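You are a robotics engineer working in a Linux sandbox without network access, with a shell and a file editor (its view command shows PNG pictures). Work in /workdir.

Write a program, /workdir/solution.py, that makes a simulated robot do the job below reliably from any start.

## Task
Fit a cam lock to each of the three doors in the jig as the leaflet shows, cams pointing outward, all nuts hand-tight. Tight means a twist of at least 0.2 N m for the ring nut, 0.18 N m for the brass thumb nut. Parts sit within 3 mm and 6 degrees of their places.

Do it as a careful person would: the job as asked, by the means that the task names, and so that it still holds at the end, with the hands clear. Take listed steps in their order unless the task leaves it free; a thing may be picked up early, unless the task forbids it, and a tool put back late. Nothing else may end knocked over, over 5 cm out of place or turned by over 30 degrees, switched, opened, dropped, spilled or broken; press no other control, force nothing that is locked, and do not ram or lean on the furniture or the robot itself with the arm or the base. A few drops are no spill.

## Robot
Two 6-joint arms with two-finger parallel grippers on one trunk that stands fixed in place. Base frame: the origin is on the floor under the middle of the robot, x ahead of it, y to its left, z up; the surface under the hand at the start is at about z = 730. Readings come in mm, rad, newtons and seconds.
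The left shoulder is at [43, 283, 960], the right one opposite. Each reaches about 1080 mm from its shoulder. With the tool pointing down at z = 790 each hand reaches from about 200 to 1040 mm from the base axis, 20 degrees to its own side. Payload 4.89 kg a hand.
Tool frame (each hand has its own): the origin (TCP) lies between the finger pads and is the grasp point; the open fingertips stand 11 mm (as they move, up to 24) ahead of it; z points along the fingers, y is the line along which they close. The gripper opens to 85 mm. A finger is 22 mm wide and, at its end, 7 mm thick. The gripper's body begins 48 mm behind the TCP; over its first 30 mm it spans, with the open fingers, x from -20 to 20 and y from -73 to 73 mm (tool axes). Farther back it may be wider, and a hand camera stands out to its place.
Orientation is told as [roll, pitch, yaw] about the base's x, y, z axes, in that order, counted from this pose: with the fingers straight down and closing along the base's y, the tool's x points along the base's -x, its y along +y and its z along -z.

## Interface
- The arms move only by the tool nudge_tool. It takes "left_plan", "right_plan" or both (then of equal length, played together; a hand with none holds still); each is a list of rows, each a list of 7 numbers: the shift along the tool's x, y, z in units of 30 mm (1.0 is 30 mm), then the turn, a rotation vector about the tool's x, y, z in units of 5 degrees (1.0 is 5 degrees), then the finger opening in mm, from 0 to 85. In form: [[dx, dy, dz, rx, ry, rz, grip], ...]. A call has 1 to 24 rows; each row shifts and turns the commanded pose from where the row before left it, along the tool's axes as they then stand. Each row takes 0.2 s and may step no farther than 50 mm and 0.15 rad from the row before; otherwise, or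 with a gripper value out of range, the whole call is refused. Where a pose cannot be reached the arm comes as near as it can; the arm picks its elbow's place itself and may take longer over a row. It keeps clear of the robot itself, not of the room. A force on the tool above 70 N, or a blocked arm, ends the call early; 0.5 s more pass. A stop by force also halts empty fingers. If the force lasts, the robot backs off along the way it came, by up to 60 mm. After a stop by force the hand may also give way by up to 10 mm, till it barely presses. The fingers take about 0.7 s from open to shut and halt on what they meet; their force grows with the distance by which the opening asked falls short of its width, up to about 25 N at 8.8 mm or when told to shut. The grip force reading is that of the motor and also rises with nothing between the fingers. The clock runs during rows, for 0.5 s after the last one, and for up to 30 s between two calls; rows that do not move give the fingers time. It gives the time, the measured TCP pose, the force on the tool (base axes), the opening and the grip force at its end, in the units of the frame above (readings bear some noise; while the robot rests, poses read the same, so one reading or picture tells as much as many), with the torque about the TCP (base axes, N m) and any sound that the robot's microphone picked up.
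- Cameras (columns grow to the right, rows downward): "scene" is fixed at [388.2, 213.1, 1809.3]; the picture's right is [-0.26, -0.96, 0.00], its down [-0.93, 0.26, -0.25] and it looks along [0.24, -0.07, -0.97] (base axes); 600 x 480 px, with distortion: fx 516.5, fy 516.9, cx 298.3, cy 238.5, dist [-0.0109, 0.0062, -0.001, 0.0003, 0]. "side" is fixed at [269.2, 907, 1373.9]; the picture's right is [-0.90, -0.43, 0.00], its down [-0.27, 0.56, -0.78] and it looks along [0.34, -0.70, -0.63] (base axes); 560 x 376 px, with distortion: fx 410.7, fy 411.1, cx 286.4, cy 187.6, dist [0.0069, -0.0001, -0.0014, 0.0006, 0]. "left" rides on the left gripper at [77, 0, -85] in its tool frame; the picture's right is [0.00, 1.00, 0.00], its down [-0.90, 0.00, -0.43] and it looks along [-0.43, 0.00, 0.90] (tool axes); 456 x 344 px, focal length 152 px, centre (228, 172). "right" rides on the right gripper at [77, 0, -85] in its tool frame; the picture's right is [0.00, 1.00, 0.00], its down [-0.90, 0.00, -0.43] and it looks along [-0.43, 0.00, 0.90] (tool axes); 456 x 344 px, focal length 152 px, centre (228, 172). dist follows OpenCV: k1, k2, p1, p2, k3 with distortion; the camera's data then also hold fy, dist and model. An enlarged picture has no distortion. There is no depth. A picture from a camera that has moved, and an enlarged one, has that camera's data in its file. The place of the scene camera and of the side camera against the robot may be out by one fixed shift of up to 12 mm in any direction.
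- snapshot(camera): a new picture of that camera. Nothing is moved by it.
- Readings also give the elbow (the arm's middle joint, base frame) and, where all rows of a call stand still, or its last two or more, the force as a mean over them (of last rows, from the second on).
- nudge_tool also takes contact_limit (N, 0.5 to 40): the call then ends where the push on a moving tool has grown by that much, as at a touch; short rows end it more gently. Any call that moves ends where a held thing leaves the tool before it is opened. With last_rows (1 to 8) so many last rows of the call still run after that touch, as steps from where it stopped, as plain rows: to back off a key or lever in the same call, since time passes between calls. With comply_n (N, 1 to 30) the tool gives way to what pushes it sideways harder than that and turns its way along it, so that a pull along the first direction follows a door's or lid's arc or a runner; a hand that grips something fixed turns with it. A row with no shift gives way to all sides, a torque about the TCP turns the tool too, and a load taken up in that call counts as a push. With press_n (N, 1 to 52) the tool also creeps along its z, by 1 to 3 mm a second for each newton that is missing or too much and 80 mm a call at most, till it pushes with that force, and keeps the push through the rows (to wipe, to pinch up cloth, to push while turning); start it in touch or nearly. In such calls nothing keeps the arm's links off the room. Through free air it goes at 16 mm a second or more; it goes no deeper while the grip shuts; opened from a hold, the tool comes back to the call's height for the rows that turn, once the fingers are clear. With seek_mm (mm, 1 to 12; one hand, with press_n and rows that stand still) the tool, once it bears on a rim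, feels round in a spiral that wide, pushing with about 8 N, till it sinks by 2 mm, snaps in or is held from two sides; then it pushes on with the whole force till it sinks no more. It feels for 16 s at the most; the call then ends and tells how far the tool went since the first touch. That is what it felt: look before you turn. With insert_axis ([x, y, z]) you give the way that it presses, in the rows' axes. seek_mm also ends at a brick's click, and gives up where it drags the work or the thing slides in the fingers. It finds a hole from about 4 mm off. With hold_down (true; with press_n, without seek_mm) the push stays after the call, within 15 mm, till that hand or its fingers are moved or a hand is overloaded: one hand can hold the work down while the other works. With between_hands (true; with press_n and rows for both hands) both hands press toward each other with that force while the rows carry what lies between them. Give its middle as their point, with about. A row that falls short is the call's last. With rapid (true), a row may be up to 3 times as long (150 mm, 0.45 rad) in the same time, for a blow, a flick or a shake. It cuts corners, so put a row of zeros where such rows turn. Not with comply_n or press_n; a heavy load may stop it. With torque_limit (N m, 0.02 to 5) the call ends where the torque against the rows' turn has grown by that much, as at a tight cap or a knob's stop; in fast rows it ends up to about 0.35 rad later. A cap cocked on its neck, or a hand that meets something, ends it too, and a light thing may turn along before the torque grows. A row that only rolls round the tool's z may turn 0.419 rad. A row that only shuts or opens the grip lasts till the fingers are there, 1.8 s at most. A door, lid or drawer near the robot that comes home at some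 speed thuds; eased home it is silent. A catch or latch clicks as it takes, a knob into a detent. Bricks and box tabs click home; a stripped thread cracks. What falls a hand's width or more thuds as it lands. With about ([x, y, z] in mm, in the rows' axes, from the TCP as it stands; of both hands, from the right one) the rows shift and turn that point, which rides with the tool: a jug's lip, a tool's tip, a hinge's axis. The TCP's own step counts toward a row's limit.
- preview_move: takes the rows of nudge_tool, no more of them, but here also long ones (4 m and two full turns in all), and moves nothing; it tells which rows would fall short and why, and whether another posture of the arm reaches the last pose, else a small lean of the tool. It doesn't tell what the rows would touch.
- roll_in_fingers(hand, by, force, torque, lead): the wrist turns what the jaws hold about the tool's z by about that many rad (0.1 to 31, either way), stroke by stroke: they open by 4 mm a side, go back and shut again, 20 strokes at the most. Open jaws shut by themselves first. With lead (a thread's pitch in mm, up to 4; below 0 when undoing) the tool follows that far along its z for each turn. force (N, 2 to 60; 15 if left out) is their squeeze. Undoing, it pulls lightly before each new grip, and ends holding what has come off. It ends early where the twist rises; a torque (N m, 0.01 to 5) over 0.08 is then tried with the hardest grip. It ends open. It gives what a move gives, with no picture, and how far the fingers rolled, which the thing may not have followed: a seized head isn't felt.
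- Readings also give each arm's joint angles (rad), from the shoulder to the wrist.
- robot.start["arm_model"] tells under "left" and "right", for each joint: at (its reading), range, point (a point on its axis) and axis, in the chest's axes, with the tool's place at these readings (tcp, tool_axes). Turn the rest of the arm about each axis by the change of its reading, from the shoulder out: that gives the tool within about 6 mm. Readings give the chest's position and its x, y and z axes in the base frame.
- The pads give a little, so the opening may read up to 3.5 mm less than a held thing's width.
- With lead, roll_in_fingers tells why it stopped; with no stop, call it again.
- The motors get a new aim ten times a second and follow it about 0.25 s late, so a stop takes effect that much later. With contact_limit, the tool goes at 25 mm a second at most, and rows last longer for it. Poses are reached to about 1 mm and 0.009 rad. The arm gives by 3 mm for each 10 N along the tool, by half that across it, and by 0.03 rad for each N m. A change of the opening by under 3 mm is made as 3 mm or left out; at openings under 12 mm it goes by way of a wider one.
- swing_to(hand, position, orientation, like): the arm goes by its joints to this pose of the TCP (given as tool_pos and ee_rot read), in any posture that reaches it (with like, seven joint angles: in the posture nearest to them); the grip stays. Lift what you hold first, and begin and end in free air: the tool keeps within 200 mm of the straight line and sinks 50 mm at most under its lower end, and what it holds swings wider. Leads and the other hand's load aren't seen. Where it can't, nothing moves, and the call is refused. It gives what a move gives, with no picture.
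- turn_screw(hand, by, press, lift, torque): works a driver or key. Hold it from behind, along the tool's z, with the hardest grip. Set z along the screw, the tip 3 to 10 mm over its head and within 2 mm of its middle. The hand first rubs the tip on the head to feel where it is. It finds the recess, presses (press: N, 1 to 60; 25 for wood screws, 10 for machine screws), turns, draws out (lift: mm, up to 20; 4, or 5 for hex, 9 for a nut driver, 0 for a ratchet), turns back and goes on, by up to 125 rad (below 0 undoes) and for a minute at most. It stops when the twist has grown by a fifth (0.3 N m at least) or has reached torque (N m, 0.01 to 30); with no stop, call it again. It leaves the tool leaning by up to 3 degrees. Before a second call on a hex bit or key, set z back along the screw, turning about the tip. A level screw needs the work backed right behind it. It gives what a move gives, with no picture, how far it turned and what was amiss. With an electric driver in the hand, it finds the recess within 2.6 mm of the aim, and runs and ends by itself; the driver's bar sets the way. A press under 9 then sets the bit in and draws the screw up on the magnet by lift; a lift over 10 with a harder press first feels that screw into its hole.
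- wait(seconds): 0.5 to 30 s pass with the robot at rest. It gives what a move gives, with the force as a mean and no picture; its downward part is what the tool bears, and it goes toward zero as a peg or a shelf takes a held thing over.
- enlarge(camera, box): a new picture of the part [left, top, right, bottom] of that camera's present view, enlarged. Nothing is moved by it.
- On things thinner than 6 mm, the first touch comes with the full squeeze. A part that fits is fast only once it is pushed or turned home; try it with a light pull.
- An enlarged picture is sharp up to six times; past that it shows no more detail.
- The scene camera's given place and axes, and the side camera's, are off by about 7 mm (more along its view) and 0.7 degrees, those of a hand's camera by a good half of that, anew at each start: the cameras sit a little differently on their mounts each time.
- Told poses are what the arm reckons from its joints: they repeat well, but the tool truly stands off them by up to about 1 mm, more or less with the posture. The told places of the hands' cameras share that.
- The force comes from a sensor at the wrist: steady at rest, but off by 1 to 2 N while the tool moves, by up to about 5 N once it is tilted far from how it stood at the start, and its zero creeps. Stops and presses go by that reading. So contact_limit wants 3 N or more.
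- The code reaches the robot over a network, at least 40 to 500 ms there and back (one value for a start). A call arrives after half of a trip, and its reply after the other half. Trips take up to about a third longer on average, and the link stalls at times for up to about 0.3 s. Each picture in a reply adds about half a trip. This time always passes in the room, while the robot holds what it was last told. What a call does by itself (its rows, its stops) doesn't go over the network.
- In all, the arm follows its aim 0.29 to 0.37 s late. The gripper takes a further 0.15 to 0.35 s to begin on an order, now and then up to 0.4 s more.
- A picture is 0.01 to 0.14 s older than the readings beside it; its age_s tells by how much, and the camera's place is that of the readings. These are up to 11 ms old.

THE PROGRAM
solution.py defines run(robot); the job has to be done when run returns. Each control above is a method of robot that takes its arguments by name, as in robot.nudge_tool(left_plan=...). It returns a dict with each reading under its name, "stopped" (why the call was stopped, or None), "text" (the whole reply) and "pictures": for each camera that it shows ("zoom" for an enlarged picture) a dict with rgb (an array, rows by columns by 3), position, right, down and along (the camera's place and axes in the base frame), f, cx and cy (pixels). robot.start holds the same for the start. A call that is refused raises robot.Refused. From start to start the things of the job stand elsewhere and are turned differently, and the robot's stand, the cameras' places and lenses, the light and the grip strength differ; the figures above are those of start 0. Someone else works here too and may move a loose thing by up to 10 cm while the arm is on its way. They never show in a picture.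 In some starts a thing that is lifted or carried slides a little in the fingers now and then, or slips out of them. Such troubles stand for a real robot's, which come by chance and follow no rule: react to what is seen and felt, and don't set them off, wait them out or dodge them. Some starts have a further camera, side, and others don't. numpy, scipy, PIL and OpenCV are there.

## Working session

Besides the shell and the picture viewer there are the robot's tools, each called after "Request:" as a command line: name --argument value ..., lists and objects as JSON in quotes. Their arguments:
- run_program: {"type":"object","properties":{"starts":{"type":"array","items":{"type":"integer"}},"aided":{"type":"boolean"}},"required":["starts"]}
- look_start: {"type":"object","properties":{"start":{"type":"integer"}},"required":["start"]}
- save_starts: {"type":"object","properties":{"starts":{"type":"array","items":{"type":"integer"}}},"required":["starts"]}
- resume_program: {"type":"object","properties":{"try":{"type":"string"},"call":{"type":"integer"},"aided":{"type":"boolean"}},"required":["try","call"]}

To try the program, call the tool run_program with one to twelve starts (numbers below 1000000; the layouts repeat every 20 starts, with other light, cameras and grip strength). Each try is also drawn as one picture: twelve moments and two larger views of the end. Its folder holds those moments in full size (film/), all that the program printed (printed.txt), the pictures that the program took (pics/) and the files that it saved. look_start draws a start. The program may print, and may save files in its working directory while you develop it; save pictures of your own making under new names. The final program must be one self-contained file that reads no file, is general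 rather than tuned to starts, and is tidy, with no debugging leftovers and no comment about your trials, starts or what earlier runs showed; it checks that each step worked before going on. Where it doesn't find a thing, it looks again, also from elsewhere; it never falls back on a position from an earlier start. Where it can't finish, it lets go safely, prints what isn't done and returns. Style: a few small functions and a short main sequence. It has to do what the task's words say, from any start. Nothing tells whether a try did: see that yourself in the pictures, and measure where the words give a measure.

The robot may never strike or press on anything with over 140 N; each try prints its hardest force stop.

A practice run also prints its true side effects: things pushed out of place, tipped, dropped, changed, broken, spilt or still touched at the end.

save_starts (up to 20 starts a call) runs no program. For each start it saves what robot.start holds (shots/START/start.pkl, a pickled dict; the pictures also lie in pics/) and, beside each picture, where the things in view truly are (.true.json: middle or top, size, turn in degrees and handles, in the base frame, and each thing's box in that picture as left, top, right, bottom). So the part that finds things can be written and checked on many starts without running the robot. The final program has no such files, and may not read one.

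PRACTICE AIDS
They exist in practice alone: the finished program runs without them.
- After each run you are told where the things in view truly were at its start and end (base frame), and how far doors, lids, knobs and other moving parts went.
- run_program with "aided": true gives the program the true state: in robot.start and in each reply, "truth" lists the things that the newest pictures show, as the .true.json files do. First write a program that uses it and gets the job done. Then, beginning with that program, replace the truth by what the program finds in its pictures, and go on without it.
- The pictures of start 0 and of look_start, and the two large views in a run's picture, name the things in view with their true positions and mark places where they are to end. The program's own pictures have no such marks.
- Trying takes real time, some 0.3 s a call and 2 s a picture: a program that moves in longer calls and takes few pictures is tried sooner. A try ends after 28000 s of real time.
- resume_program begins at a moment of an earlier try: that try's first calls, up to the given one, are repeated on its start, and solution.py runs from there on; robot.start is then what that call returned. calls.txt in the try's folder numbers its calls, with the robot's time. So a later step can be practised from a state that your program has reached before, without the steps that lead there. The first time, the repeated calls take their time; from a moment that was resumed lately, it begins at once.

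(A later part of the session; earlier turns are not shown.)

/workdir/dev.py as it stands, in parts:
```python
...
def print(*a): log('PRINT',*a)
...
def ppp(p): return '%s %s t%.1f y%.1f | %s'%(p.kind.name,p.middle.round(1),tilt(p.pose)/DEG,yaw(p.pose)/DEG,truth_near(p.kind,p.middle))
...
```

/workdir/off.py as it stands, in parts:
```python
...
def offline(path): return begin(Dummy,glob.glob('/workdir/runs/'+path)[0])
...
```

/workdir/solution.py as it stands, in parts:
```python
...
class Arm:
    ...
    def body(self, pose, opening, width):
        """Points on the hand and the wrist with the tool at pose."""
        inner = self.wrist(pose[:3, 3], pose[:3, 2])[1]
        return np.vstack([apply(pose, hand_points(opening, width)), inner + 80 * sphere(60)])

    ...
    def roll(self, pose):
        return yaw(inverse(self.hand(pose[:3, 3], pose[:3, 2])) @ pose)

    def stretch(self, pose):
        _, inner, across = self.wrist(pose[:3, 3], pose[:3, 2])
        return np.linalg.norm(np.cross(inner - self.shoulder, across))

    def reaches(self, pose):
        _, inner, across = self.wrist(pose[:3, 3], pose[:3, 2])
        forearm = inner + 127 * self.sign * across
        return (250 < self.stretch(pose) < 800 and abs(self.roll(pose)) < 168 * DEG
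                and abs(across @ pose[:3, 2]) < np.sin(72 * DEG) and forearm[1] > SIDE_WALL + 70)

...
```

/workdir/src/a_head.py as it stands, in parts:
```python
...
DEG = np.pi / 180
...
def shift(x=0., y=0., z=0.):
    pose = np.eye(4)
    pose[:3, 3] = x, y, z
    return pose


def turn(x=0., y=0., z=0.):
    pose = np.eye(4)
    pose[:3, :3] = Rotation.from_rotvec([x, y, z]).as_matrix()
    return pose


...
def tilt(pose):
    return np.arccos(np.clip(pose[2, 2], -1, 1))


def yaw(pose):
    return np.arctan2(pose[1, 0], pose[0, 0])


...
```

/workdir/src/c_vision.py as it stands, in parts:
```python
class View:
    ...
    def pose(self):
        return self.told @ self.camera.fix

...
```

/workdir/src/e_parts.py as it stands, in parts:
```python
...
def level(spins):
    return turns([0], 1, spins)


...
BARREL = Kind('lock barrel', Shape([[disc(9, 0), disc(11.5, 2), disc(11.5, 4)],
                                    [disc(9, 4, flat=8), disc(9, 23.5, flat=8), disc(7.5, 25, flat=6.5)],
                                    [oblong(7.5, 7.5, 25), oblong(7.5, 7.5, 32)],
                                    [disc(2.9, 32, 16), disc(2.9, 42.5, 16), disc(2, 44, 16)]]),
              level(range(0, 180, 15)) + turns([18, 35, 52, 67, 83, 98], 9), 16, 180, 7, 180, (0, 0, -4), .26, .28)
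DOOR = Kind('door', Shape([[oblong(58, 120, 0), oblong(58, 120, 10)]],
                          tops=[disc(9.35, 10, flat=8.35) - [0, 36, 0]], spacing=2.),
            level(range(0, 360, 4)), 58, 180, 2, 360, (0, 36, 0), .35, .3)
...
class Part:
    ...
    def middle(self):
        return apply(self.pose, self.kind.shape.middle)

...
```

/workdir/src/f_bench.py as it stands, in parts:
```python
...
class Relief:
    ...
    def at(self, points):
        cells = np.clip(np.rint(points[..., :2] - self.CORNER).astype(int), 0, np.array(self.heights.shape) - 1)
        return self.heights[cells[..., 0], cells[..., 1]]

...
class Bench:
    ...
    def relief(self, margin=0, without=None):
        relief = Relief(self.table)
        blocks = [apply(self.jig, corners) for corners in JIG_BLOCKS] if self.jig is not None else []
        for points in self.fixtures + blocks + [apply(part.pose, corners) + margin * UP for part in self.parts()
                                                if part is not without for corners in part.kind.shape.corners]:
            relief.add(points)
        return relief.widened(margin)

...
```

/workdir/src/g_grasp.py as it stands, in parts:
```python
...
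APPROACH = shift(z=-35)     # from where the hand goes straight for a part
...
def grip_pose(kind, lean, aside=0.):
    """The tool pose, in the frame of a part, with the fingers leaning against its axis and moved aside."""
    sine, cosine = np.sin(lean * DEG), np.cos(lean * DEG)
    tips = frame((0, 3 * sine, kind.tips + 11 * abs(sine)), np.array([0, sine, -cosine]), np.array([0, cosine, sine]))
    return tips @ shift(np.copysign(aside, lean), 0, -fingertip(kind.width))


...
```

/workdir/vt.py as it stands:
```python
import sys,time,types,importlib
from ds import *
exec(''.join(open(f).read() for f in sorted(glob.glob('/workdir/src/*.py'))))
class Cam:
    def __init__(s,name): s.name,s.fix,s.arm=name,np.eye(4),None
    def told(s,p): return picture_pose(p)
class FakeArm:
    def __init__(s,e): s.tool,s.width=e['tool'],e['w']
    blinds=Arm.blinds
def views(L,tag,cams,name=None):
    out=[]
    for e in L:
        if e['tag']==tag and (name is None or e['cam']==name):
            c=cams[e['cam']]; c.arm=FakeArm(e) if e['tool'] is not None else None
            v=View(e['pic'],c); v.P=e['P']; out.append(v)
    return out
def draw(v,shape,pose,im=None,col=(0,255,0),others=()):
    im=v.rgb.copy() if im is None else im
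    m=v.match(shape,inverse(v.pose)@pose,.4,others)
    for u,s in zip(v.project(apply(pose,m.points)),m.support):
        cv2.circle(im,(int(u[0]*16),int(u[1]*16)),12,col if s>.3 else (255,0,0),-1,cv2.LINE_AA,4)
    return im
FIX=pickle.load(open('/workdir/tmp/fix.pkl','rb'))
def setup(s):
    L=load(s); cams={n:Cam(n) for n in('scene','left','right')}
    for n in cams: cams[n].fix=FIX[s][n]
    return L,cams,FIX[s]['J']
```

```bash
cd /workdir; cat src/c_vision.py; cat dev.py x4.py x5.py off.py rep.sh build.sh
```

```text
class View:
    """A picture, its edges and the camera that took it."""

    OPPONENT = np.array([[.33, .34, .33], [1., -1., 0.], [-.5, -.5, 1.]], np.float32)

    def __init__(self, picture, camera):
        self.camera, self.told, self.rgb = camera, camera.told(picture), picture['rgb']
        self.f, self.centre = picture['f'], np.array([picture['cx'], picture['cy']]) - .5
        self.blinds = camera.arm.blinds() if camera.arm else []
        down, right = np.gradient(blur(self.rgb @ self.OPPONENT.T, 1.1), axis=(0, 1))
        self.edges = ((right + 1j * down) ** 2).sum(2).astype(np.complex64)     # edge directions, doubled
        self.floor = max(4 * np.median(np.sqrt(np.abs(self.edges))), 1.)

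    @property
    def pose(self):
        return self.told @ self.camera.fix

    def pixels(self, seen):
        return seen[..., :2] / seen[..., 2:] * self.f + self.centre

    def project(self, points):
        return self.pixels(apply(inverse(self.pose), points))

    def ray(self, pixels):
        flat = (np.asarray(pixels) - self.centre) / self.f
        return unit(np.concatenate([flat, np.ones_like(flat[..., :1])], -1) @ self.pose[:3, :3].T)

    def on_plane(self, pixels, z):
        eye, ray = self.pose[:3, 3], self.ray(pixels)
        return eye + ray * (z - eye[2]) / ray[..., 2:]

    def scale(self, point):
        """mm per pixel at the point."""
        return apply(inverse(self.pose), point)[2] / self.f

    def inside(self, pixels, margin=3):
        return ((pixels > margin) & (pixels < np.array(self.rgb.shape[1::-1]) - margin)).all(-1)

    def outline(self, shape, seen, shown):
        """Pixels and edge normals (complex) of the shown points of a shape at the pose seen by the camera."""
        points = apply(seen, shape.points[shown])
        pixels = self.pixels(points)
        along = (self.pixels(points + shape.tangents[shown] @ seen[:3, :3].T * .1) - pixels) @ [1, 1j]
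        length = np.abs(along) + 1e-9
        return pixels, 1j * along / length, shape.lengths[shown] * length * points[:, 2] / self.f * 10

    def match(self, shape, seen, reach, others=()):
        """For each visible point of the shape, the picture's edge that suits it best within reach."""
        pose = self.pose @ seen
        shown = np.flatnonzero(shape.visible(inverse(seen)[:3, 3]))
        for planes in (*self.blinds, *others):
            shown = shown[~hidden(apply(pose, shape.points[shown]), self.pose[:3, 3], planes)]
        pixels, normals, lengths = self.outline(shape, seen, shown)
        keep = self.inside(pixels)
        shown, pixels, normals, lengths = shown[keep], pixels[keep], normals[keep], lengths[keep]
        scale = apply(seen, shape.points[shown])[:, 2] / self.f
        reach = max(reach * self.f / apply(seen, shape.middle)[2], 1.5)
        offsets = np.linspace(-reach - 1, reach + 1, 2 * int(reach + 2) + 1)
        line = (pixels @ [1, 1j])[:, None] + normals[:, None] * offsets
        edges = ndimage.map_coordinates(self.edges, [line.imag, line.real], order=1, mode='nearest')
        agree = (edges * normals[:, None].conj() ** 2).real
        size = np.sqrt(np.maximum(agree, 0))
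        before, at, after = size[:, :-2], size[:, 1:-1], size[:, 2:]
        merit = at / (at + self.floor) * (agree / (np.abs(edges) + 1e-6))[:, 1:-1] ** 4 * (at >= before) * (at >= after)
        peak = offsets[1:-1] + np.diff(offsets)[0] * (after - before) / np.maximum(4 * at - 2 * before - 2 * after, 1e-6)
        near = np.exp(-(peak / reach) ** 2)
        best = np.arange(len(shown)), (merit * near * (at + 1e-6) ** .15).argmax(1)
        normals = np.c_[normals.real, normals.imag]
        return Match(shape.points[shown], pixels + normals * peak[best][:, None] * (merit[best] > 0)[:, None],
                     normals * scale[:, None], lengths, merit[best], (merit * near)[best])

    def sharp_edges(self, least=0.):
        size = np.sqrt(np.abs(self.edges))
        sharp = np.maximum(size - .7 * blur(size, 2.5) - least * self.floor, 0)
        return sharp / (sharp + self.floor / 2), np.angle(self.edges)

    def responses(self, scale, cell):
        """Maps of how well the picture shows a sharp edge in each of 12 directions, a cell to the pixel."""
        strength, angle = self.sharp_edges()
        maps = []
        for k in range(12):
            answer = blur(strength * np.exp(4 * (np.cos(angle - k * np.pi / 6) - 1)), .7 * cell / scale)
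            answer = cv2.resize(answer, None, fx=scale / cell, fy=scale / cell, interpolation=cv2.INTER_AREA)
            maps.append(answer - .7 * blur(answer, 3))
        return np.array(maps)

    def crowding(self, point):
        """A map of where edges of many directions crowd together, as on a small part near the point."""
        (strength, angle), scale = self.sharp_edges(.25), self.scale(point)
        every, *one_way = (blur(strength * share, 7 / scale) for share in (1, np.cos(angle), np.sin(angle)))
        return (every - np.hypot(*one_way)) / scale

    def spots(self, point):
        """The places at the point's height where a small part may lie."""
        crowd = self.crowding(point)
        peaks = np.argwhere((crowd == ndimage.maximum_filter(crowd, int(16 / self.scale(point)))) & (crowd > .17))
        return self.on_plane(peaks[:, ::-1], point[2])

    def colours(self):
        """Hue in degrees and saturation of each pixel."""
        return cv2.split(cv2.cvtColor(blur(self.rgb, .7) / 255, cv2.COLOR_RGB2HSV))[:2]

    def colours_at(self, point, radius):
        rows, columns = np.indices(self.rgb.shape[:2])
        near = distance(np.dstack([columns, rows]), self.project(point)) < radius / self.scale(point)
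        return [channel[near] for channel in self.colours()]

    def blobs(self, hue, within, saturation, z):
        """Area and middle of each patch of a colour, taken to lie at the height z."""
        hues, saturations = self.colours()
        mask = (np.abs(wrap(hues - hue, 360)) < within) & (saturations > saturation)
        _, _, stats, middles = cv2.connectedComponentsWithStats(ndimage.binary_opening(mask).astype(np.uint8))
        return [(area * self.scale(point) ** 2, point) for area, point in zip(stats[1:, 4], self.on_plane(middles[1:], z))]


@dataclass
class Match:
    points: np.ndarray
    pixels: np.ndarray
    normals: np.ndarray
    lengths: np.ndarray
    merit: np.ndarray
    support: np.ndarray


# ---------------------------------------------------------------- shapes and their poses in pictures

def hidden(points, eye, planes):
    """Which points a convex solid, given by its planes, hides from the eye."""
    height = points @ planes[:, :3].T + planes[:, 3] + .05
    rate = (eye - points) @ planes[:, :3].T
    cross = -height / np.where(np.abs(rate) < 1e-9, 1e-9, rate)
    enter = np.where(rate < -1e-9, cross, 0).max(1, initial=0)
    return enter < np.where(rate >= -1e-9, cross, 1).min(1, initial=1)


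def sphere(count):
    z = (2 * np.arange(count) + 1) / count - 1
    angle = np.arange(count) * np.pi * (3 - 5 ** .5)
    return np.c_[np.sqrt(1 - z * z) * np.cos(angle), np.sqrt(1 - z * z) * np.sin(angle), z]


def disc(radius, z, sides=32, flat=np.inf):
    angle = (np.arange(sides) + .5) * 2 * np.pi / sides
    return np.c_[np.clip(radius * np.cos(angle), -flat, flat), radius * np.sin(angle), np.full(sides, z)]


def oblong(width, length, z, x=0., y=0.):
    return np.array([[x + a * width / 2, y + b * length / 2, z] for a, b in ((-1, -1), (1, -1), (1, 1), (-1, 1))])


def rounded(width, length, height, radius, y=0.):
    ball = np.vstack([disc(radius * np.cos(a) + .001, radius * np.sin(a), 12) for a in np.linspace(-90, 90, 7) * DEG])
    return [corner + ball for z in (radius, height - radius)
            for corner in oblong(width - 2 * radius, length - 2 * radius, z, y=y)]


class Shape:
    """Points on the edges of a thing made of convex solids, with closed lines on its top or bottom faces."""

    EYES = sphere(400)

    def __init__(self, solids, tops=(), bottoms=(), spacing=1.):
        edges, self.solids, self.corners, self.cache = [], [], [np.vstack(solid) for solid in solids], {}
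        for corners in self.corners:
            hull = ConvexHull(corners)
            self.solids.append(np.unique(hull.equations.round(6), axis=0))
            for face, k in itertools.product(range(len(hull.simplices)), range(3)):
                normals = hull.equations[[face, hull.neighbors[face, k]], :3]
                if face < hull.neighbors[face, k] and normals[0] @ normals[1] < .9999:
                    edges.append((*corners[np.delete(hull.simplices[face], k)], *normals, normals[0] @ normals[1] < .8))
        for lines, normal in ((tops, UP), (bottoms, -UP)):
            edges += [(a, b, normal, normal, True) for line in lines for a, b in zip(line, np.roll(line, 1, 0))]
        rows = []
        for a, b, left, right, crease in edges:
            count = int(np.ceil(distance(a, b) / spacing))
            rows += [(a + (b - a) * (k + .5) / count, unit(b - a), distance(a, b) / count, left, right, crease)
                     for k in range(count)]
        self.points, self.tangents, self.lengths, self.left, self.right, self.crease = map(np.array, zip(*rows))
        self.middle = (self.points.min(0) + self.points.max(0)) / 2
        self.radius = distance(self.points, self.middle).max()

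    def visible(self, eye):
        left, right = (((eye - self.points) * normals).sum(1) > 0 for normals in (self.left, self.right))
        shown = np.where(self.crease, left | right, left ^ right)
        for planes in self.solids:
            shown[shown] = ~hidden(self.points[shown], eye, planes)
        return shown

    def roughly_visible(self, eye):
        k = (self.EYES @ (eye - self.middle)).argmax()
        if k not in self.cache:
            self.cache[k] = np.flatnonzero(self.visible(self.middle + self.EYES[k] * 1000))
        return self.cache[k]

    def planes(self, pose):
        return [planes @ inverse(pose) for planes in self.solids]


def search(shape, views, turns, centre, extent, cell=1., count=6):
    """The best few poses of a shape among these turns, with its middle within extent of centre."""
    places = np.array(list(itertools.product(*[np.arange(-e, e + .01, cell) for e in extent]))) + centre
    poses = [shift(*centre) @ rotation @ shift(*-shape.middle) for rotation in turns]
    total = np.zeros((len(turns), len(places)), np.float32)
    for view in views:
        scale = view.scale(centre)
        offsets = np.rint((view.project(places) - view.project(centre)) * scale / cell).astype(int)
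        low, span = offsets.min(0), np.ptp(offsets, axis=0) + 1
        pad = int(np.abs(offsets).max()) + 2
        maps = np.pad(view.responses(scale, cell), ((0, 0), (pad, pad), (pad, pad)))
        windows = np.lib.stride_tricks.sliding_window_view(maps, span[::-1], axis=(1, 2))
        camera = inverse(view.pose)
        for row, pose in zip(total, poses):
            seen = camera @ pose
            pixels, normals, lengths = view.outline(shape, seen, shape.roughly_visible(-seen[:3, 3] @ seen[:3, :3]))
            keep = view.inside(pixels)
            x, y = (np.rint((pixels[keep] + .5) * scale / cell - .5).astype(int) + pad + low).T
            direction = np.rint(np.angle(normals[keep]) * 12 / np.pi).astype(int) % 12
            _, same, counts = np.unique(np.ravel_multi_index((direction, y, x), maps.shape), False, True, True)
            weights = np.minimum(lengths[keep], cell / counts[same])        # edges that coincide count once
            answer = np.tensordot(weights.astype(np.float32), windows[direction, y, x], 1)
            row += answer[offsets[:, 1] - low[1], offsets[:, 0] - low[0]] / np.sqrt(weights.sum() + lengths[~keep].sum())
    found = []
    for k in np.argsort(-total.max(1)):
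        pose = shift(*places[total[k].argmax()] - centre) @ poses[k]
        if all(pose[:3, 2] @ other[:3, 2] < .97 or distance(pose[:3, 3], other[:3, 3]) > 3 * cell for other in found):
            found.append(pose)
        if len(found) == count:
            break
    return found


def align(shape, views, seen, spread, reaches, others=()):
    """The numbers x, expected within spread of zero, at which the poses seen(x) lay the shape on the views' edges."""
    x, spread = np.zeros(len(spread)), np.array(spread, float)
    for reach in reaches:
        matches = [view.match(shape, pose, reach, others) for view, pose in zip(views, seen(x))]
        weight = np.concatenate([match.lengths * match.merit for match in matches]) / .6 ** 2

        def misfit(x):
            return np.concatenate([((view.pixels(apply(pose, match.points)) - match.pixels) * match.normals).sum(1)
                                   for view, pose, match in zip(views, seen(x), matches)])
        errors = misfit(x)
        slopes = np.array([(misfit(x + step) - errors) / 1e-4 for step in np.eye(len(x)) * 1e-4]).T
        change = np.zeros(len(x))
        for _ in range(4):
            trust = weight / (1 + ((errors + slopes @ change) / (reach / 3)) ** 2)
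            change = -np.linalg.solve(slopes.T * trust @ slopes + np.diag(spread ** -2),
                                      slopes.T * trust @ errors + x / spread ** 2)
        x += change
    return x


def refine(shape, views, pose, spread=(4, 4, 4, .2, .2, .3), reaches=(2, 1.5, 1, .7, .5, .4), others=(), axes=None):
    """The pose near this one that suits the views best. spread: likely shifts and turns, in axes or else its own."""
    axes = pose if axes is None else axes
    pivot = frame(apply(pose, shape.middle), axes[:3, 2], axes[:3, 0])
    cameras, rest = [inverse(view.pose) for view in views], inverse(pivot) @ pose

    def moved(x):
        return pivot @ shift(*x[:3]) @ turn(*x[3:]) @ rest
    return moved(align(shape, views, lambda x: cameras @ moved(x), spread, reaches, others))


def support(shape, views, pose, others=(), reach=.4):
    """The share of the shape's visible edges that the views bear out."""
    matches = [view.match(shape, inverse(view.pose) @ pose, reach, others) for view in views]
    return sum(match.lengths @ match.support for match in matches) / (sum(match.lengths.sum() for match in matches) + 5)

# ======== DEV ========
import pickle, time, traceback, os, sys, builtins
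def print(*a): log('PRINT',*a)
np.set_printoptions(precision=2,suppress=True,linewidth=220)
OUT=open('out.txt','w'); CALLS=[0]; CLOCK=[0]; TRUTH={}; VIEWS=[]; G={}
def log(*a):
    builtins.print('%d %.0f'%(CALLS[0],CLOCK[0]),*[round(float(x),2) if isinstance(x,(float,np.floating)) else x for x in a],file=OUT,flush=True)
def pp(T): return '%s t%.1f y%.1f'%(T[:3,3].round(1),tilt(T)/DEG,yaw(T)/DEG)
def extra(r): return [l for l in r['text'].split('\n') if l.strip() and not l.startswith(('left_','right_','chest','clock','left joints','right joints'))]
class Spy:
    def __init__(s,robot): s._r=robot; s.start=robot.start; s.Refused=robot.Refused
    def __getattr__(s,name):
        f=getattr(s._r,name)
        def g(**kw):
            CALLS[0]+=1; r=f(**kw); CLOCK[0]=r.get('clock',CLOCK[0])
            if r.get('truth'): TRUTH['last']=r['truth']
            x=[l.replace("the force on the tool changed by as much as was asked; the commanded pose now lies on the row's line, as far along as the tool got",'CONTACT') for l in extra(r)]
            if name not in('enlarge','snapshot') and (x or name!='nudge_tool'): log('  >',name,{k:v for k,v in kw.items() if 'plan' not in k},x)
            return r
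        return g
def truth_near(kind,P):
    name={'lock barrel':'barrel','door':'pigeon'}.get(kind.name,kind.name)
    T=[t for t in TRUTH.get('last',[]) if name in t['name']]
    if not T: return None
    t=min(T,key=lambda t:distance(t['centre'],P)); return 'true d%s y%s t%s'%((np.array(t['centre'])-P).round(1),t['yaw'],t['tilt'])
def ppp(p): return '%s %s t%.1f y%.1f | %s'%(p.kind.name,p.middle.round(1),tilt(p.pose)/DEG,yaw(p.pose)/DEG,truth_near(p.kind,p.middle))
def state(arm): return '%s F%s T%s w%.1f/%.0f'%(arm.tool[:3,3],arm.read('wrist_force'),arm.read('ft_torque'),arm.width,arm.read('grasp_force'))
KINDS={k.name:k for k in (BARREL,DOOR,RING,CAM,THUMB)}
def pk(p): return p and (p.kind.name,p.pose,p.hue)
def upk(t): return t and Part(KINDS[t[0]],t[1],t[2])
def save_state(b,name):
    pickle.dump(dict(jig=b.jig,hues=b.hues,table=b.table,fixtures=b.fixtures,working=b.working and b.working.side,call=CALLS[0],start=G['start'],
        loose=[pk(p) for p in b.loose],fitted=[[pk(p) for p in st.values()] for st in b.fitted],arms=[(a.reply,a.grip,pk(a.part),a.held) for a in b.arms],
        cams=[(c.fix,c.mounts) for c in [b.scene]+[a.camera for a in b.arms]]),open('state_%d.pkl'%CALLS[0],'wb'))
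    log('STATE',name)
def begin(robot,path=None):
    robot=Spy(robot); d=path and pickle.load(open(path,'rb'))
    if d: robot.start=d['start']
    G['start']={k:v for k,v in robot.start.items() if k!='truth'}; b=G['bench']=Bench(robot)
    if d:
        b.jig,b.hues,b.table,b.fixtures=d['jig'],d['hues'],d['table'],d['fixtures']; CALLS[0]=d['call']
        b.working={a.side:a for a in b.arms}.get(d['working']); b.loose=[upk(t) for t in d['loose']]
        b.fitted=[{KINDS[t[0]]:upk(t) for t in st} for st in d['fitted']]
        for a,(r,g,p,h) in zip(b.arms,d['arms']): a.reply,a.grip,a.part,a.held=r,g,upk(p),h
        for c,(f,m) in zip([b.scene]+[a.camera for a in b.arms],d['cams']): c.fix,c.mounts=f,m
    return b
def after(owner,name,note):
    f=getattr(owner,name) if owner else globals()[name]
    def g(*a,**k):
        r=f(*a,**k); note(r,*a,**k); return r
    setattr(owner,name,g) if owner else globals().__setitem__(name,g)
def _look(v,cam,point,radius):
    pickle.dump(dict(call=CALLS[0],cam=cam.name,told=v.told,fix=cam.fix,f=v.f,centre=v.centre,blinds=v.blinds,point=point,tool=cam.carrier,
        png=cv2.imencode('.png',v.rgb)[1],by=sys._getframe(2).f_code.co_name,truth=TRUTH.get('last')),VIEWFILE); VIEWFILE.flush()
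VIEWFILE=open('views.pkl','wb'); after(Camera,'look',_look)
after(None,'best_fit',lambda r,*a,**k:G.setdefault('fits',[]).append(round(float(r[1]),2)))
def fits(n=3): f=G.get('fits',[])[-n:]; G['fits']=[]; return f
after(None,'locate',lambda r,kind,*a,**k:log('locate',ppp(r) if r else kind.name+' NONE',fits(1)))
after(None,'plan_grasp',lambda r,b,arm,part,*a,**k:log('plan',arm.side,r and 'open %d lean %.0f slant %.0f roll %.0f tip %s'%(r.opening,180-tilt(r.tool)/DEG,180-tilt(part.pose@r.tool)/DEG,arm.roll(part.pose@r.tool)/DEG,apply(r.tool,[0,0,fingertip(part.kind.width)]).round(1))))
after(None,'pick_up',lambda r,b,arm,*a:(log('picked',state(arm)),G.__setitem__('held',arm.held)))
after(None,'check_hold',lambda r,arm:log('hold',apply(arm.held,arm.part.kind.shape.middle)-apply(G.get('held',arm.held),arm.part.kind.shape.middle),rotation_vector(arm.held@inverse(G.get('held',arm.held)))/DEG,fits(2),'w',arm.width))
after(None,'put_down',lambda r,b,arm:log('put down',ppp(b.loose[-1])))
after(None,'sight_seat',lambda r,b,arm,st:log('seat',*['%s y%.1f'%((T-b.seat(arm.part.kind,st))[:3,3],wrap(yaw(T)-yaw(b.jig))/DEG) for T in r],fits(1)))
after(None,'mount',lambda r,b,arm,st:log('mounted, gap',height_over(arm,b.seat(arm.part.kind,st)),state(arm)))
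def _survey(r,b,*a):
    TRUTH['last']=b.robot.snapshot(camera='scene').get('truth') or []
    bad=[]
    for p in b.loose:
        T=[t for t in TRUTH['last'] if {'lock barrel':'barrel','door':'pigeon'}.get(p.kind.name,p.kind.name) in t['name']]
        if T and min(distance(t['centre'][:2],p.middle[:2]) for t in T)>6: bad.append(ppp(p))
    log('survey',len(b.loose),'missing',[k.name for k in b.missing()],'bad',bad)
after(Bench,'survey',_survey)
def stack(b,st,cam):
    T=b.robot.snapshot(camera=cam).get('truth') or []
    jig=[t for t in T if 'jig' in t['name']]; y0=jig[0]['yaw'] if jig else yaw(b.jig)/DEG
    P=b.seat(BARREL,st)[:3,3]
    T={t['name'].split()[-1] if 'nut' not in t['name'] else t['name'].split()[0]:t for t in T if distance(t['centre'][:2],P[:2])<45}
    return ' '.join('%s z%.0f y%.0f%s'%(k,t['centre'][2],wrap(t['yaw']-y0,180 if k=='barrel' else 360),' t%d'%t['tilt'] if t['tilt'] else '') for k,t in T.items() if k!='jig')
def _spin(r,arm,angle,*a,**k):
    if arm.grip==0: log('spin %.0f'%(angle/DEG),'z%.1f'%arm.tool[2,3],'F',arm.read('wrist_force'),'T%.2f w%.1f'%(twist(arm),arm.width))
after(Arm,'spin',_spin)
after(None,'barrel_error',lambda r,b,arm,st:log('barrel err',r/DEG,fits(1),truth_near(BARREL,b.fitted[st][BARREL].middle),'jig %.1f'%(yaw(b.jig)/DEG)))
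after(None,'tighten',lambda r,arm,kind,idle:log('TIGHT',kind.name,twist(arm)-idle,arm.width,arm.read('grasp_force')))
after(Bench,'get_bearings',lambda r,b:(G.__setitem__('bench',b),save_state(b,'bearings')))
_fit=fit
def fit(b,kind,st):
    log('=====',kind.name,st); _fit(b,kind,st); log('DONE',kind.name,st,stack(b,st,b.working.side)); save_state(b,'done')
_run=run
def run(robot):
    G['start']={k:v for k,v in robot.start.items() if k!='truth'}
    try:
        _run(Spy(robot))
        for st in range(3): log('END',st,stack(G['bench'],st,'scene'))
    except Exception: log(traceback.format_exc())
def run(robot):
    b=begin(robot,'/workdir/runs/019_start66/state_456.pkl')
    try:
        arm=b.working; screw_down(b,arm,1); let_go(arm,38); log(stack(b,1,arm.side))
        b.fitted[1][THUMB]=look_at_station(b,THUMB,1)
        for kind in (RING,CAM): fit(b,kind,2)
    except Exception: log(traceback.format_exc())
from vw import *
import os
os.chdir('/workdir/tmp'); _p=print
exec(open('/workdir/dev.py').read().replace("def print(*a): log('PRINT',*a)","")); OUT=sys.stdout; os.chdir('/workdir')
class Dummy: start=None; Refused=Exception
def offline(path): return begin(Dummy,glob.glob('/workdir/runs/'+path)[0])
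def relief_im(b,c,r=150,m=1):
    h=b.relief(m).heights; i,j=(c[:2]-Relief.CORNER).astype(int)
    return cv2.resize(cv2.applyColorMap(np.clip((h[i-r:i+r,j-r:j+r][::-1,::-1]-b.table)*3,0,255).astype(np.uint8),cv2.COLORMAP_TURBO)[...,::-1],None,fx=2,fy=2,interpolation=0)
#!/bin/bash
# rep.sh RUN : the notable lines of each try
for d in /workdir/runs/$1*; do echo "== $(basename $d) $(tail -1 $d/calls.txt)"; grep -E "PRINT|FAILED|Error|Trace|NONE|END|survey.*(missing \[.+\] |bad \[.+\])|leant|reach|left the tool|thud|crack|blocked|force|seek" $d/out.txt | cut -c1-${2:-190}; done
#!/bin/bash
# build.sh [dev files...]: concatenate the sources (and dev add-ons) into solution.py
cd /workdir; cat src/*.py "$@" > solution.py; python3 -m py_compile solution.py && wc -l solution.py
```

```bash
cd /workdir; cat vw.py t12.py reach.py | head -120; grep -n -v "spin\|barrel err" runs/022_start101/out.txt | cut -c1-200 | sed -n 1,70p
```

```text
from vt import *
def load_views(d):
    out=[]
    with open(glob.glob(f'/workdir/runs/{d}*/views.pkl')[0] if '/' not in d else d,'rb') as f:
        while True:
            try: out.append(pickle.load(f))
            except EOFError: return out
def mk(e):
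    c=Cam(e['cam']); c.fix=e['fix']; T=e['told']
    v=View(dict(rgb=cv2.imdecode(e['png'],1),f=e['f'],cx=e['centre'][0]+.5,cy=e['centre'][1]+.5,position=T[:3,3],along=T[:3,2],right=T[:3,0]),c)
    v.blinds=e['blinds']; v.P=e['point']; v.e=e; return v
def between(E,a,b): return [mk(e) for e in E if a<=e['call']<=b]
from off import *
import time
for run,st,c0,c1 in (('015_start67','126',127,134),('015_start70','140',141,146)):
    b=offline(f'{run}/state_{st}.pkl'); E=load_views(run)
    f=b.fixtures; n=61
    x=unit(f[0][1]-f[0][0]); y=unit(f[0][3]-f[0][0]); z=np.cross(x,y); pose=frame(f[0].mean(0)-5*z,z,x)
    b.fixtures=[apply(pose, oblong(436, 4, 2, y=y)) for y in range(0, 303, 3)]+f[n:]
    part=[p for p in b.loose if p.kind is BARREL][0]
    V=[v for v in between(E,c0,c1) if v.e['by']=='close_views'][:3]
    part.pose=locate(BARREL,V,part.middle,(16,16,10)).pose
    print(ppp(part),part.pose[:3,2],[round(effort(a,part.middle)) for a in b.arms])
    for leans in (range(-30, 67, 6), [*range(72, 115, 6), *range(-114, -71, 6)]):
        for arm in b.arms:
            t=time.time(); g=plan_grasp(b,arm,part,10,leans,(0,4,7)); print('%.1fs'%(time.time()-t))
import json,glob,numpy as np
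def truth(s):
    T={}
    for f in sorted(glob.glob(f'shots/{s%20}/pics/*.true.json')):
        for t in json.load(open(f))['things']: T[(t['name'],tuple(t['centre']))]=t
    return list(T.values())
if __name__=='__main__':
  for s in range(20):
    T=truth(s); j=[t for t in T if 'jig' in t['name']][0]; a=np.radians(j['yaw']); R=np.array([[np.cos(a),-np.sin(a)],[np.sin(a),np.cos(a)]])
    d=lambda p,y:int(np.hypot(p[0]-60,p[1]-y))
    pk=[j['centre'][:2]+R@[x,-36] for x in(-100,0,100)]
    print(s,'pockets L',[d(p,420) for p in pk],'R',[d(p,-420) for p in pk],end=' | ')
    for k in('barrel','ring','cam','thumb'): print(k,sorted(d(t['centre'],420) for t in T if k in t['name']),end=' ')
    print('Rmax',max(d(t['centre'],-420) for t in T if 'door' not in t['name']))
1:53 77 survey 15 missing [] bad ['lock barrel [ 812.3 -246.2  746.9] t97.7 y65.1 | true d[ 4.7 -3.8 -7.9] y-132.0 t98']
2:54 77 STATE bearings
3:54 77 ===== lock barrel 0
4:60 94 locate lock barrel [756.5 -68.1 760.8] t0.0 y90.4 | true d[ 0.5  0.1 -0.8] y-90.0 t0 [0.57]
5:60 94 plan left open 28 lean 0 slant 0 roll -26 tip [0. 0. 7.]
6:68 109 picked [756.8 -68.3 770.8] F[ 0.1 -0.5  0.7] T[0.05 0.02 0.01] w16.1/20
7:72 115 seat [-0.29  0.04  0.63] y0.0 [-0.29  0.04  0.63] y0.0 []
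8:74 116 hold [-0.07  0.48 -0.12] [ 0.01  0.41 -0.  ] [0.46, 0.47] w 16.1
9:80 131   > nudge_tool {'contact_limit': 4} ['stopped in row 15 (left hand): CONTACT']
10:80 131 mounted, gap 1.02 [728.  234.4 778.9] F[0.2 0.1 0.6] T[-0.02  0.01  0.01] w16.1/20
11:88 140 locate lock barrel [727.1 234.3 768.7] t0.2 y1.7 | true d[ 0.9  0.7 -0.7] y2.0 t0 [0.56]
12:89 140 DONE lock barrel 0 barrel z768 y0
13:89 140 STATE done
14:89 140 ===== lock barrel 1
15:96 152 locate lock barrel [ 745.1 -122.1  760. ] t0.1 y94.9 | true d[-0.1  0.1  0. ] y95.0 t0 [0.5]
16:96 152 locate cam [ 696.1 -130.   748.2] t0.9 y-90.3 | true d[-0.1 -0.   0.8] y-90.0 t0 [0.53]
17:96 152 plan right open 28 lean 0 slant 0 roll 8 tip [0. 0. 7.]
18:98 156 PRINT Trying again: the lock barrel is no longer where it was.
19:106 166 locate lock barrel NONE [0.2]
20:125 171 survey 14 missing [] bad ['lock barrel [ 812.3 -246.3  746.9] t97.7 y65.3 | true d[ 4.7 -3.7 -7.9] y-132.0 t98']
21:131 186 locate lock barrel [756.9 -94.1 759.9] t0.1 y95.5 | true d[0.1 0.1 0.1] y96.0 t0 [0.55]
22:131 186 plan right open 28 lean 0 slant 0 roll 10 tip [0. 0. 7.]
23:139 199 picked [757.1 -94.4 769.3] F[ 0.2 -0.3  0. ] T[0.03 0.   0.  ] w16.1/21
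24:144 208 seat [ 0.22  0.1  -0.26] y-0.1 [ 0.22  0.1  -0.26] y-0.1 []
25:146 212 hold [ 0.22 -0.05  0.08] [-0.01  0.49  0.01] [0.47, 0.47] w 16.1
26:152 227   > nudge_tool {'contact_limit': 4} ['stopped in row 15 (right hand): CONTACT']
27:152 227 mounted, gap -0.01 [627.8 231.8 777.3] F[ 0.6 -0.1  0.9] T[-0.01  0.07 -0.01] w16.1/20
28:160 238 locate lock barrel [627.5 231.6 767.7] t0.0 y2.1 | true d[0.5 0.4 0.3] y-178.0 t0 [0.56]
29:161 238 DONE lock barrel 1 barrel z768 y0
30:161 238 STATE done
31:161 238 ===== lock barrel 2
32:168 249 locate lock barrel [ 816.8 -250.1  738.2] t98.1 y47.4 | true d[0.2 0.1 0.8] y-132.0 t98 [0.47]
33:168 249 plan right None
34:168 249 plan left None
35:168 249 plan right open 28 lean 96 slant 2 roll 36 tip [-2.3 -1.9 17.9]
36:173 259 picked [ 814.3 -247.8  760.5] F[-0.4  0.   0.1] T[-0.03 -0.04 -0.01] w17.2/20
37:175 266   > nudge_tool {'contact_limit': 4} ['stopped in row 11 (right hand): CONTACT']
38:177 269 put down lock barrel [ 512.  -299.6  738.3] t98.0 y-28.9 | true d[-0.  -0.4  0.7] y152.0 t98
39:183 278 locate lock barrel [ 512.  -299.8  738.3] t98.7 y-28.1 | true d[-0.  -0.2  0.7] y152.0 t98 [0.47]
40:183 278 plan right None
41:183 278 plan left None
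42:183 278 plan right open 28 lean 96 slant 4 roll -72 tip [-1.9 -2.3 17.9]
43:191 293 picked [ 512.3 -296.1  759.5] F[-0.1 -0.1  0. ] T[ 0.   -0.05  0.  ] w17.6/20
44:193 298   > nudge_tool {'contact_limit': 4} ['stopped in row 11 (right hand): CONTACT']
45:195 301 put down lock barrel [ 512.8 -301.3  738.2] t98.2 y-27.3 | true d[0.2 1.3 0.8] y152.0 t98
46:201 307 locate lock barrel [ 512.7 -300.8  738.4] t98.6 y-27.8 | true d[0.3 0.8 0.6] y152.0 t98 [0.46]
47:201 307 plan right None
48:201 307 plan left None
49:201 307 plan right open 28 lean 96 slant 3 roll -72 tip [-1.9 -2.3 17.9]
50:207 319 picked [ 513.5 -298.   759.5] F[ 0.8 -0.6  0.1] T[0.07 0.09 0.  ] w17.6/20
51:209 325   > nudge_tool {'contact_limit': 4} ['stopped in row 11 (right hand): CONTACT']
52:211 328 put down lock barrel [ 512.5 -300.3  739. ] t97.7 y-26.9 | true d[-0.5  0.3  0. ] y152.0 t98
53:217 334 locate lock barrel [ 512.3 -300.2  738.4] t98.8 y-27.2 | true d[-0.3  0.2  0.6] y152.0 t98 [0.44]
54:217 334 plan right None
55:217 334 plan left None
56:217 334 plan right open 28 lean 96 slant 3 roll -73 tip [-1.9 -2.3 17.9]
57:225 348 picked [ 513.7 -296.5  760. ] F[ 0.1 -0.1 -0.1] T[-0.01  0.01 -0.01] w17.2/19
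58:227 354   > nudge_tool {'contact_limit': 4} ['stopped in row 11 (right hand): CONTACT']
59:229 357 put down lock barrel [ 511.8 -300.9  738.8] t97.8 y-27.1 | true d[0.2 0.9 0.2] y151.0 t98
60:229 357 PRINT Trying again: the lock barrel does not stand.
61:237 368 locate lock barrel NONE [0.19]
62:251 377 survey 13 missing [] bad []
63:257 389 locate lock barrel [ 511.9 -300.7  738.8] t98.4 y-28.3 | true d[0.1 0.7 0.2] y151.0 t98 [0.43]
64:257 389 plan right None
65:257 389 plan left None
66:257 389 plan right open 28 lean 96 slant 4 roll -71 tip [-1.9 -2.3 17.9]
67:263 401 picked [ 511.8 -297.2  760.8] F[ 0.6 -0.3  0.3] T[ 0.01  0.03 -0.01] w17.6/20
68:265 407   > nudge_tool {'contact_limit': 4} ['stopped in row 11 (right hand): CONTACT']
69:267 410 put down lock barrel [ 512.8 -300.6  738.8] t98.1 y-27.4 | true d[0.2 0.6 0.2] y152.0 t98
70:273 416 locate lock barrel [ 512.7 -300.6  738.5] t98.7 y-28.2 | true d[0.3 0.6 0.5] y152.0 t98 [0.45]
```

```bash
cd /workdir; grep -h TIGHT runs/022*/out.txt | awk '{print $4,$6,$7,$8}' | sort | column -c 200; for s in 104 105; do grep -n "door" runs/022_start$s/out.txt | cut -c1-200 | head -8; done; ls runs/022_start104
```

```text
48:181 315 ===== door 0
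49:188 327 locate door [640.6 546.8 751.1] t2.9 y-103.5 | true d[0.4 0.2 0.9] y-103.0 t0 [0.52]
56:216 371 locate door [668.5 310.9 754. ] t1.0 y-90.6 | true d[-1.5  0.1  2. ] y-90.0 t0 [0.48]
57:217 371 DONE door 0 barrel z768 y0 door z756 y0
59:217 371 ===== door 1
60:223 377 locate door [620.7 461.  750.8] t3.1 y-103.5 | true d[ 0.3 -0.   1.2] y-103.0 t0 [0.56]
67:248 417 locate door [667.2 211.  753.9] t0.6 y-90.4 | true d[-1.2  0.   2.1] y-90.0 t0 [0.5]
68:249 417 DONE door 1 barrel z768 y2 door z756 y0
36:145 239 ===== door 2
37:153 254 locate door [642.2 627.9 750.5] t0.3 y-95.5 | true d[-0.2 -0.9  1.5] y-96.0 t0 [0.7]
43:153 254 PRINT Trying again: there is no way to grip the door.
44:161 264 locate door NONE [0.15]
46:177 281 locate door [642.3 627.9 750.3] t0.4 y-95.4 | true d[-0.3 -0.9  1.7] y-96.0 t0 [0.69]
52:177 281 PRINT Trying again: there is no way to grip the door.
53:185 291 locate door NONE [0.16]
55:201 307 locate door [642.2 627.9 750.5] t0.2 y-95.4 | true d[-0.2 -0.9  1.5] y-96.0 t0 [0.69]
calls.txt
film
film.png
out.txt
pics
printed.txt
solution.py
state_116.pkl
state_181.pkl
state_217.pkl
state_249.pkl
state_46.pkl
state_81.pkl
views.pklbash: column: command not found
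```

```bash
cd /workdir; grep -h TIGHT runs/022*/out.txt | awk '{print $4,$6,$7,$8}' | sort | paste - - - - -; cat > t16.py <<'EOF'
from off import *
import time
b=offline('022_start104/state_249.pkl')
part=[p for p in b.loose if p.kind is DOOR][0]
print(ppp(part))
arm=b.arms[1]
for spin in level((0,180)):
    tool=part.pose@spin@grip_pose(DOOR,0)
    print(arm.reaches(tool),arm.roll(tool)/DEG,arm.stretch(tool))
    for m in (4,1):
        r=b.relief(m,without=part)
        for op in (70,65):
            pts=arm.body(tool,op,58); c=pts[:,2]-r.at(pts); print(m,op,c.min(),pts[c.argmin()])
b=offline('022_start101/state_161.pkl')
part=min([p for p in b.loose if p.kind is BARREL],key=lambda p:-p.middle[0])
part.pose=shift(512,-300,738.3)@turn(z=-28*DEG)@turn(y=-98*DEG)@shift(*-BARREL.shape.middle)
print(ppp(part),part.pose[:3,2])
for arm in b.arms:
  for lean in range(-30,67,6):
    n=[0,0,0,0]
    for spin in level(range(0,360,10)):
        tool=part.pose@spin@grip_pose(BARREL,lean,4)
        if np.pi-tilt(tool)<54*DEG:
            n[0]+=1
            if arm.reaches(tool) and arm.reaches(tool@APPROACH):
                n[1]+=1
                pts=arm.body(tool,23,16); c=pts[:,2]-b.relief(1,without=part).at(pts)
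                print(arm.side,lean,round(yaw(spin)/DEG),'roll %.0f'%(arm.roll(tool)/DEG),c.min().round(1),pts[c.argmin()].round())
            else: print(arm.side,lean,round(yaw(spin)/DEG),'roll %.0f stretch %.0f'%(arm.roll(tool)/DEG,arm.stretch(tool)))
EOF
OMP_NUM_THREADS=1 python3 t16.py
```

```text
ring 0.35 26.8 20.6	ring 0.38 26.8 20.7	ring 0.38 27.2 20.9	ring 0.4 26.8 20.7	ring 0.41 26.8 20.4
ring 0.41 26.8 20.5	ring 0.42 26.4 20.6	ring 0.43 26.0 20.7	ring 0.43 26.0 21.0	ring 0.43 26.0 23.9
ring 0.43 26.0 24.0	ring 0.43 26.4 20.2	ring 0.44 26.0 23.6	ring 0.44 26.0 25.1	ring 0.44 26.4 20.8
ring 0.44 26.4 23.4	ring 0.44 26.4 24.1	ring 0.44 26.4 24.7	ring 0.45 26.0 20.4	ring 0.45 26.0 21.2
ring 0.45 26.1 36.5	ring 0.45 27.2 21.0	ring 0.46 26.0 23.4	ring 0.46 26.1 36.6	ring 0.46 26.8 20.6
ring 0.46 26.9 20.3	ring 0.47 26.4 20.1	ring 0.47 26.4 20.5	ring 0.47 26.4 21.0	ring 0.47 26.8 20.8
ring 0.47 26.9 21.0	ring 0.48 26.0 24.0	ring 0.48 26.4 23.6	ring 0.48 26.4 23.8	ring 0.48 26.4 24.5
ring 0.49 26.1 37.2	ring 0.49 26.4 20.2	ring 0.51 26.4 20.6	ring 0.52 26.4 20.7	ring 0.53 26.0 23.5
ring 0.53 26.4 20.9	ring 0.53 26.4 24.6	ring 0.55 26.0 23.4	thumb 0.27 24.3 21.5	thumb 0.27 24.4 24.9
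thumb 0.27 24.4 25.1	thumb 0.27 24.6 36.9	thumb 0.27 25.2 25.5	thumb 0.28 24.3 20.8	thumb 0.28 24.4 20.7
thumb 0.28 24.4 20.8	thumb 0.28 24.4 20.9	thumb 0.28 24.6 37.1	thumb 0.29 24.3 21.0	thumb 0.31 25.7 37.0
door [661.6 632.2 750.1] t1.0 y-103.7 | None
True -134.47458564283792 524.5816165886805
4 70 -30.96996067689429 [657.63 702.4  778.16]
4 65 -30.944111508855485 [657.04 699.97 778.19]
1 70 -30.96996067689429 [657.63 702.4  778.16]
1 65 -30.944111508855485 [657.04 699.97 778.19]
True 45.52541435716208 524.5816165886805
4 70 -30.96996067689429 [657.63 702.4  778.16]
4 65 -30.944111508855485 [657.04 699.97 778.19]
1 70 -30.96996067689429 [657.63 702.4  778.16]
1 65 -30.944111508855485 [657.04 699.97 778.19]
lock barrel [ 512.  -300.   738.3] t98.0 y152.0 | None [-0.87  0.46 -0.14]
right 48 70 roll 34 stretch 245
right 48 80 roll 32 stretch 257
right 48 90 roll 31 -17.1 [ 388. -259.  713.]
right 48 100 roll 31 -20.8 [ 408. -222.  709.]
right 48 110 roll 32 -24.1 [ 408. -224.  706.]
right 54 60 roll 34 stretch 223
right 54 70 roll 32 stretch 230
right 54 80 roll 32 stretch 246
right 54 90 roll 32 stretch 267
right 54 100 roll 33 -7.0 [ 407. -218.  723.]
right 54 110 roll 35 -10.9 [ 408. -219.  719.]
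right 54 120 roll 39 -14.9 [ 408. -219.  715.]
right 60 60 roll 31 stretch 210
right 60 70 roll 31 stretch 221
right 60 80 roll 31 stretch 240
right 60 90 roll 33 stretch 265
right 60 100 roll 35 -5.6 [ 515. -283.  724.]
right 60 110 roll 38 -8.2 [ 514. -285.  722.]
right 60 120 roll 42 -16.2 [ 519. -206.  747.]
right 66 50 roll 26 stretch 200
right 66 60 roll 27 stretch 203
right 66 70 roll 28 stretch 217
right 66 80 roll 30 stretch 240
right 66 90 roll 32 -1.5 [ 510. -288.  728.]
right 66 100 roll 35 -4.5 [ 514. -282.  725.]
right 66 110 roll 39 -7.2 [ 513. -284.  723.]
right 66 120 roll 44 -15.1 [ 520. -206.  748.]
right 66 130 roll 51 -30.3 [ 522. -205.  733.]
left 48 70 roll -11 -24.1 [ 391. -256.  706.]
left 48 80 roll -14 -20.8 [ 389. -258.  709.]
left 48 90 roll -18 -17.1 [ 388. -259.  713.]
left 48 100 roll -22 -20.8 [ 408. -222.  709.]
left 48 110 roll -27 -24.1 [ 408. -224.  706.]
left 54 60 roll -13 -14.9 [ 387. -259.  715.]
left 54 70 roll -15 -10.9 [ 386. -259.  719.]
left 54 80 roll -17 -7.0 [ 386. -259.  723.]
left 54 90 roll -20 -3.5 [ 513. -289.  726.]
left 54 100 roll -23 -7.0 [ 407. -218.  723.]
left 54 110 roll -26 -10.9 [ 408. -219.  719.]
left 54 120 roll -31 -14.9 [ 408. -219.  715.]
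left 60 60 roll -18 -10.4 [ 502. -307.  719.]
left 60 70 roll -18 -8.2 [ 501. -310.  722.]
left 60 80 roll -19 -5.6 [ 499. -312.  724.]
left 60 90 roll -21 -2.6 [ 511. -288.  727.]
left 60 100 roll -23 -5.6 [ 515. -283.  724.]
left 60 110 roll -25 -8.2 [ 514. -285.  722.]
left 60 120 roll -29 -16.2 [ 519. -206.  747.]
left 66 50 roll -25 -11.2 [ 503. -305.  719.]
left 66 60 roll -23 -9.5 [ 501. -307.  720.]
left 66 70 roll -21 -7.2 [ 499. -310.  723.]
left 66 80 roll -21 -4.5 [ 498. -311.  725.]
left 66 90 roll -21 -1.5 [ 510. -288.  728.]
left 66 100 roll -22 -4.5 [ 514. -282.  725.]
left 66 110 roll -24 -7.2 [ 513. -284.  723.]
left 66 120 roll -26 -15.1 [ 520. -206.  748.]
left 66 130 roll -30 -30.3 [ 522. -205.  733.]
```

```bash
cd /workdir; grep -n -v "spin\|barrel err" runs/022_start103/out.txt | cut -c1-260 | sed -n 1,45p; ls shots/4/pics shots/3/pics
```

```text
1:46 76 survey 15 missing [] bad []
2:46 76 STATE bearings
3:46 76 ===== lock barrel 0
4:52 93 locate lock barrel [744.9 -65.6 760.7] t0.3 y90.2 | true d[ 0.1 -0.4 -0.7] y-89.0 t0 [0.48]
5:52 93 plan left open 28 lean 0 slant 0 roll -26 tip [0. 0. 7.]
6:57 103 picked [745.3 -65.8 770.4] F[-0.4  0.3 -0.3] T[-0.04 -0.03  0.03] w16.1/24
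7:61 108 seat [-0.07  0.01  0.29] y-0.0 [-0.07  0.01  0.29] y-0.0 []
8:63 110 hold [-0.19  0.15 -0.04] [ 0.01 -0.62 -0.  ] [0.49, 0.5] w 16.1
9:67 122   > nudge_tool {'contact_limit': 4} ['stopped in row 14 (left hand): CONTACT']
10:67 122 mounted, gap 1.61 [631.  260.5 778.6] F[-0.1  0.1 -0.4] T[-0.01 -0.03  0.01] w16.1/24
11:75 131 locate lock barrel [631.  260.7 768.4] t0.4 y91.4 | true d[ 0.   0.3 -0.4] y-90.0 t0 [0.46]
12:76 131 DONE lock barrel 0 barrel z768 y0
13:76 131 STATE done
14:76 131 ===== lock barrel 1
15:82 138 locate lock barrel [662.7  -1.1 751.5] t54.3 y86.3 | true d[-0.7  0.1 -0.5] y85.0 t54 [0.39]
16:82 138 plan left open 28 lean 66 slant 12 roll 65 tip [ 0.   0.  18.3]
17:86 148 picked [662.1  -8.8 772.4] F[-0.2 -0.4 -0.1] T[ 0.03 -0.01  0.02] w17.8/24
18:88 156   > nudge_tool {'contact_limit': 4} ['stopped in row 11 (left hand): CONTACT']
19:90 159 put down lock barrel [520.2   0.1 752.7] t0.3 y40.0 | true d[-0.2 -0.1 -0.7] y39.0 t0
20:96 167 locate lock barrel [520.6   0.1 752.4] t0.2 y38.3 | true d[-0.6 -0.1 -0.4] y39.0 t0 [0.45]
21:96 167 plan left open 28 lean 0 slant 0 roll 22 tip [0. 0. 7.]
22:100 176 picked [520.9  -0.2 761.8] F[-0.4 -0.2  0.7] T[ 0.02 -0.02  0.  ] w16.1/23
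23:104 181 seat [0.12 0.14 0.84] y-0.0 [0.12 0.14 0.84] y-0.0 []
24:106 183 hold [-0.24  0.16 -0.15] [ 0.01  0.02 -0.01] [0.5, 0.5] w 16.1
25:112 198   > nudge_tool {'contact_limit': 4} ['stopped in row 14 (left hand): CONTACT']
26:112 198 mounted, gap 1.31 [631.7 160.2 778.1] F[0.3 0.  0.4] T[0.   0.04 0.01] w16.1/25
27:120 206 locate lock barrel [631.6 160.5 768.6] t0.3 y91.5 | true d[-0.6 -0.5 -0.6] y90.0 t0 [0.44]
28:121 206 DONE lock barrel 1 barrel z768 y0
29:121 206 STATE done
30:121 206 ===== lock barrel 2
31:127 215 locate lock barrel [ 573.8 -265.5  739.1] t99.0 y4.7 | true d[ 0.2  0.5 -0.1] y-176.0 t98 [0.31]
32:127 215 plan left None
33:127 215 plan right None
34:127 215 plan left open 28 lean 96 slant 5 roll 43 tip [ 1.  -2.8 17.9]
35:135 233 picked [ 572.3 -262.2  760.9] F[-0.4  0.3 -0.3] T[-0.06 -0.06  0.  ] w17.5/24
36:137 239   > nudge_tool {'contact_limit': 4} ['stopped in row 10 (left hand): CONTACT']
37:139 242 put down lock barrel [ 573.  -260.3  739.1] t98.0 y-17.4 | true d[ 0.   0.3 -0.1] y161.0 t98
38:146 253 locate lock barrel [ 573.3 -260.2  739.1] t96.8 y-19.0 | true d[-0.3  0.2 -0.1] y161.0 t98 [0.3]
39:146 253 plan left None
40:146 253 plan right None
41:146 253 plan left open 28 lean 96 slant 2 roll 65 tip [ 0.  -3.  17.9]
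42:154 271 picked [ 575.4 -256.9  761. ] F[0.  0.6 0.5] T[-0.07  0.    0.01] w16.4/23
43:156 276   > nudge_tool {'contact_limit': 4} ['stopped in row 11 (left hand): CONTACT']
44:158 280 put down lock barrel [ 572.9 -260.2  740. ] t98.1 y-20.0 | true d[ 1.1 -0.8 -1. ] y161.0 t98
45:165 290 locate lock barrel [ 574.2 -260.5  739. ] t96.0 y-20.6 | true d[-0.2 -0.5 -0. ] y161.0 t98 [0.31]
shots/3/pics:
000_left.json
000_left.png
000_left.true.json
000_right.json
000_right.png
000_right.true.json
000_scene.json
000_scene.png
000_scene.true.json
000_side.json
000_side.png
000_side.true.json

shots/4/pics:
000_left.json
000_left.png
000_left.true.json
000_right.json
000_right.png
000_right.true.json
000_scene.json
000_scene.png
000_scene.true.json
000_side.json
000_side.png
000_side.true.json
```

```bash
cd /workdir; python3 - <<'EOF'
from PIL import Image
import glob
ims=[]
for s in (3,4,5):
    for c in ('scene','side'):
        f=glob.glob(f'shots/{s}/pics/*_{c}.png')
        if f: ims.append(Image.open(f[0]))
W=Image.new('RGB',(1800,960))
for i,im in enumerate(ims[:6]): W.paste(im,((i%3)*600,(i//3)*480))
W.save('tmp/m.png'); print(len(ims))
EOF
```

```text
6
```

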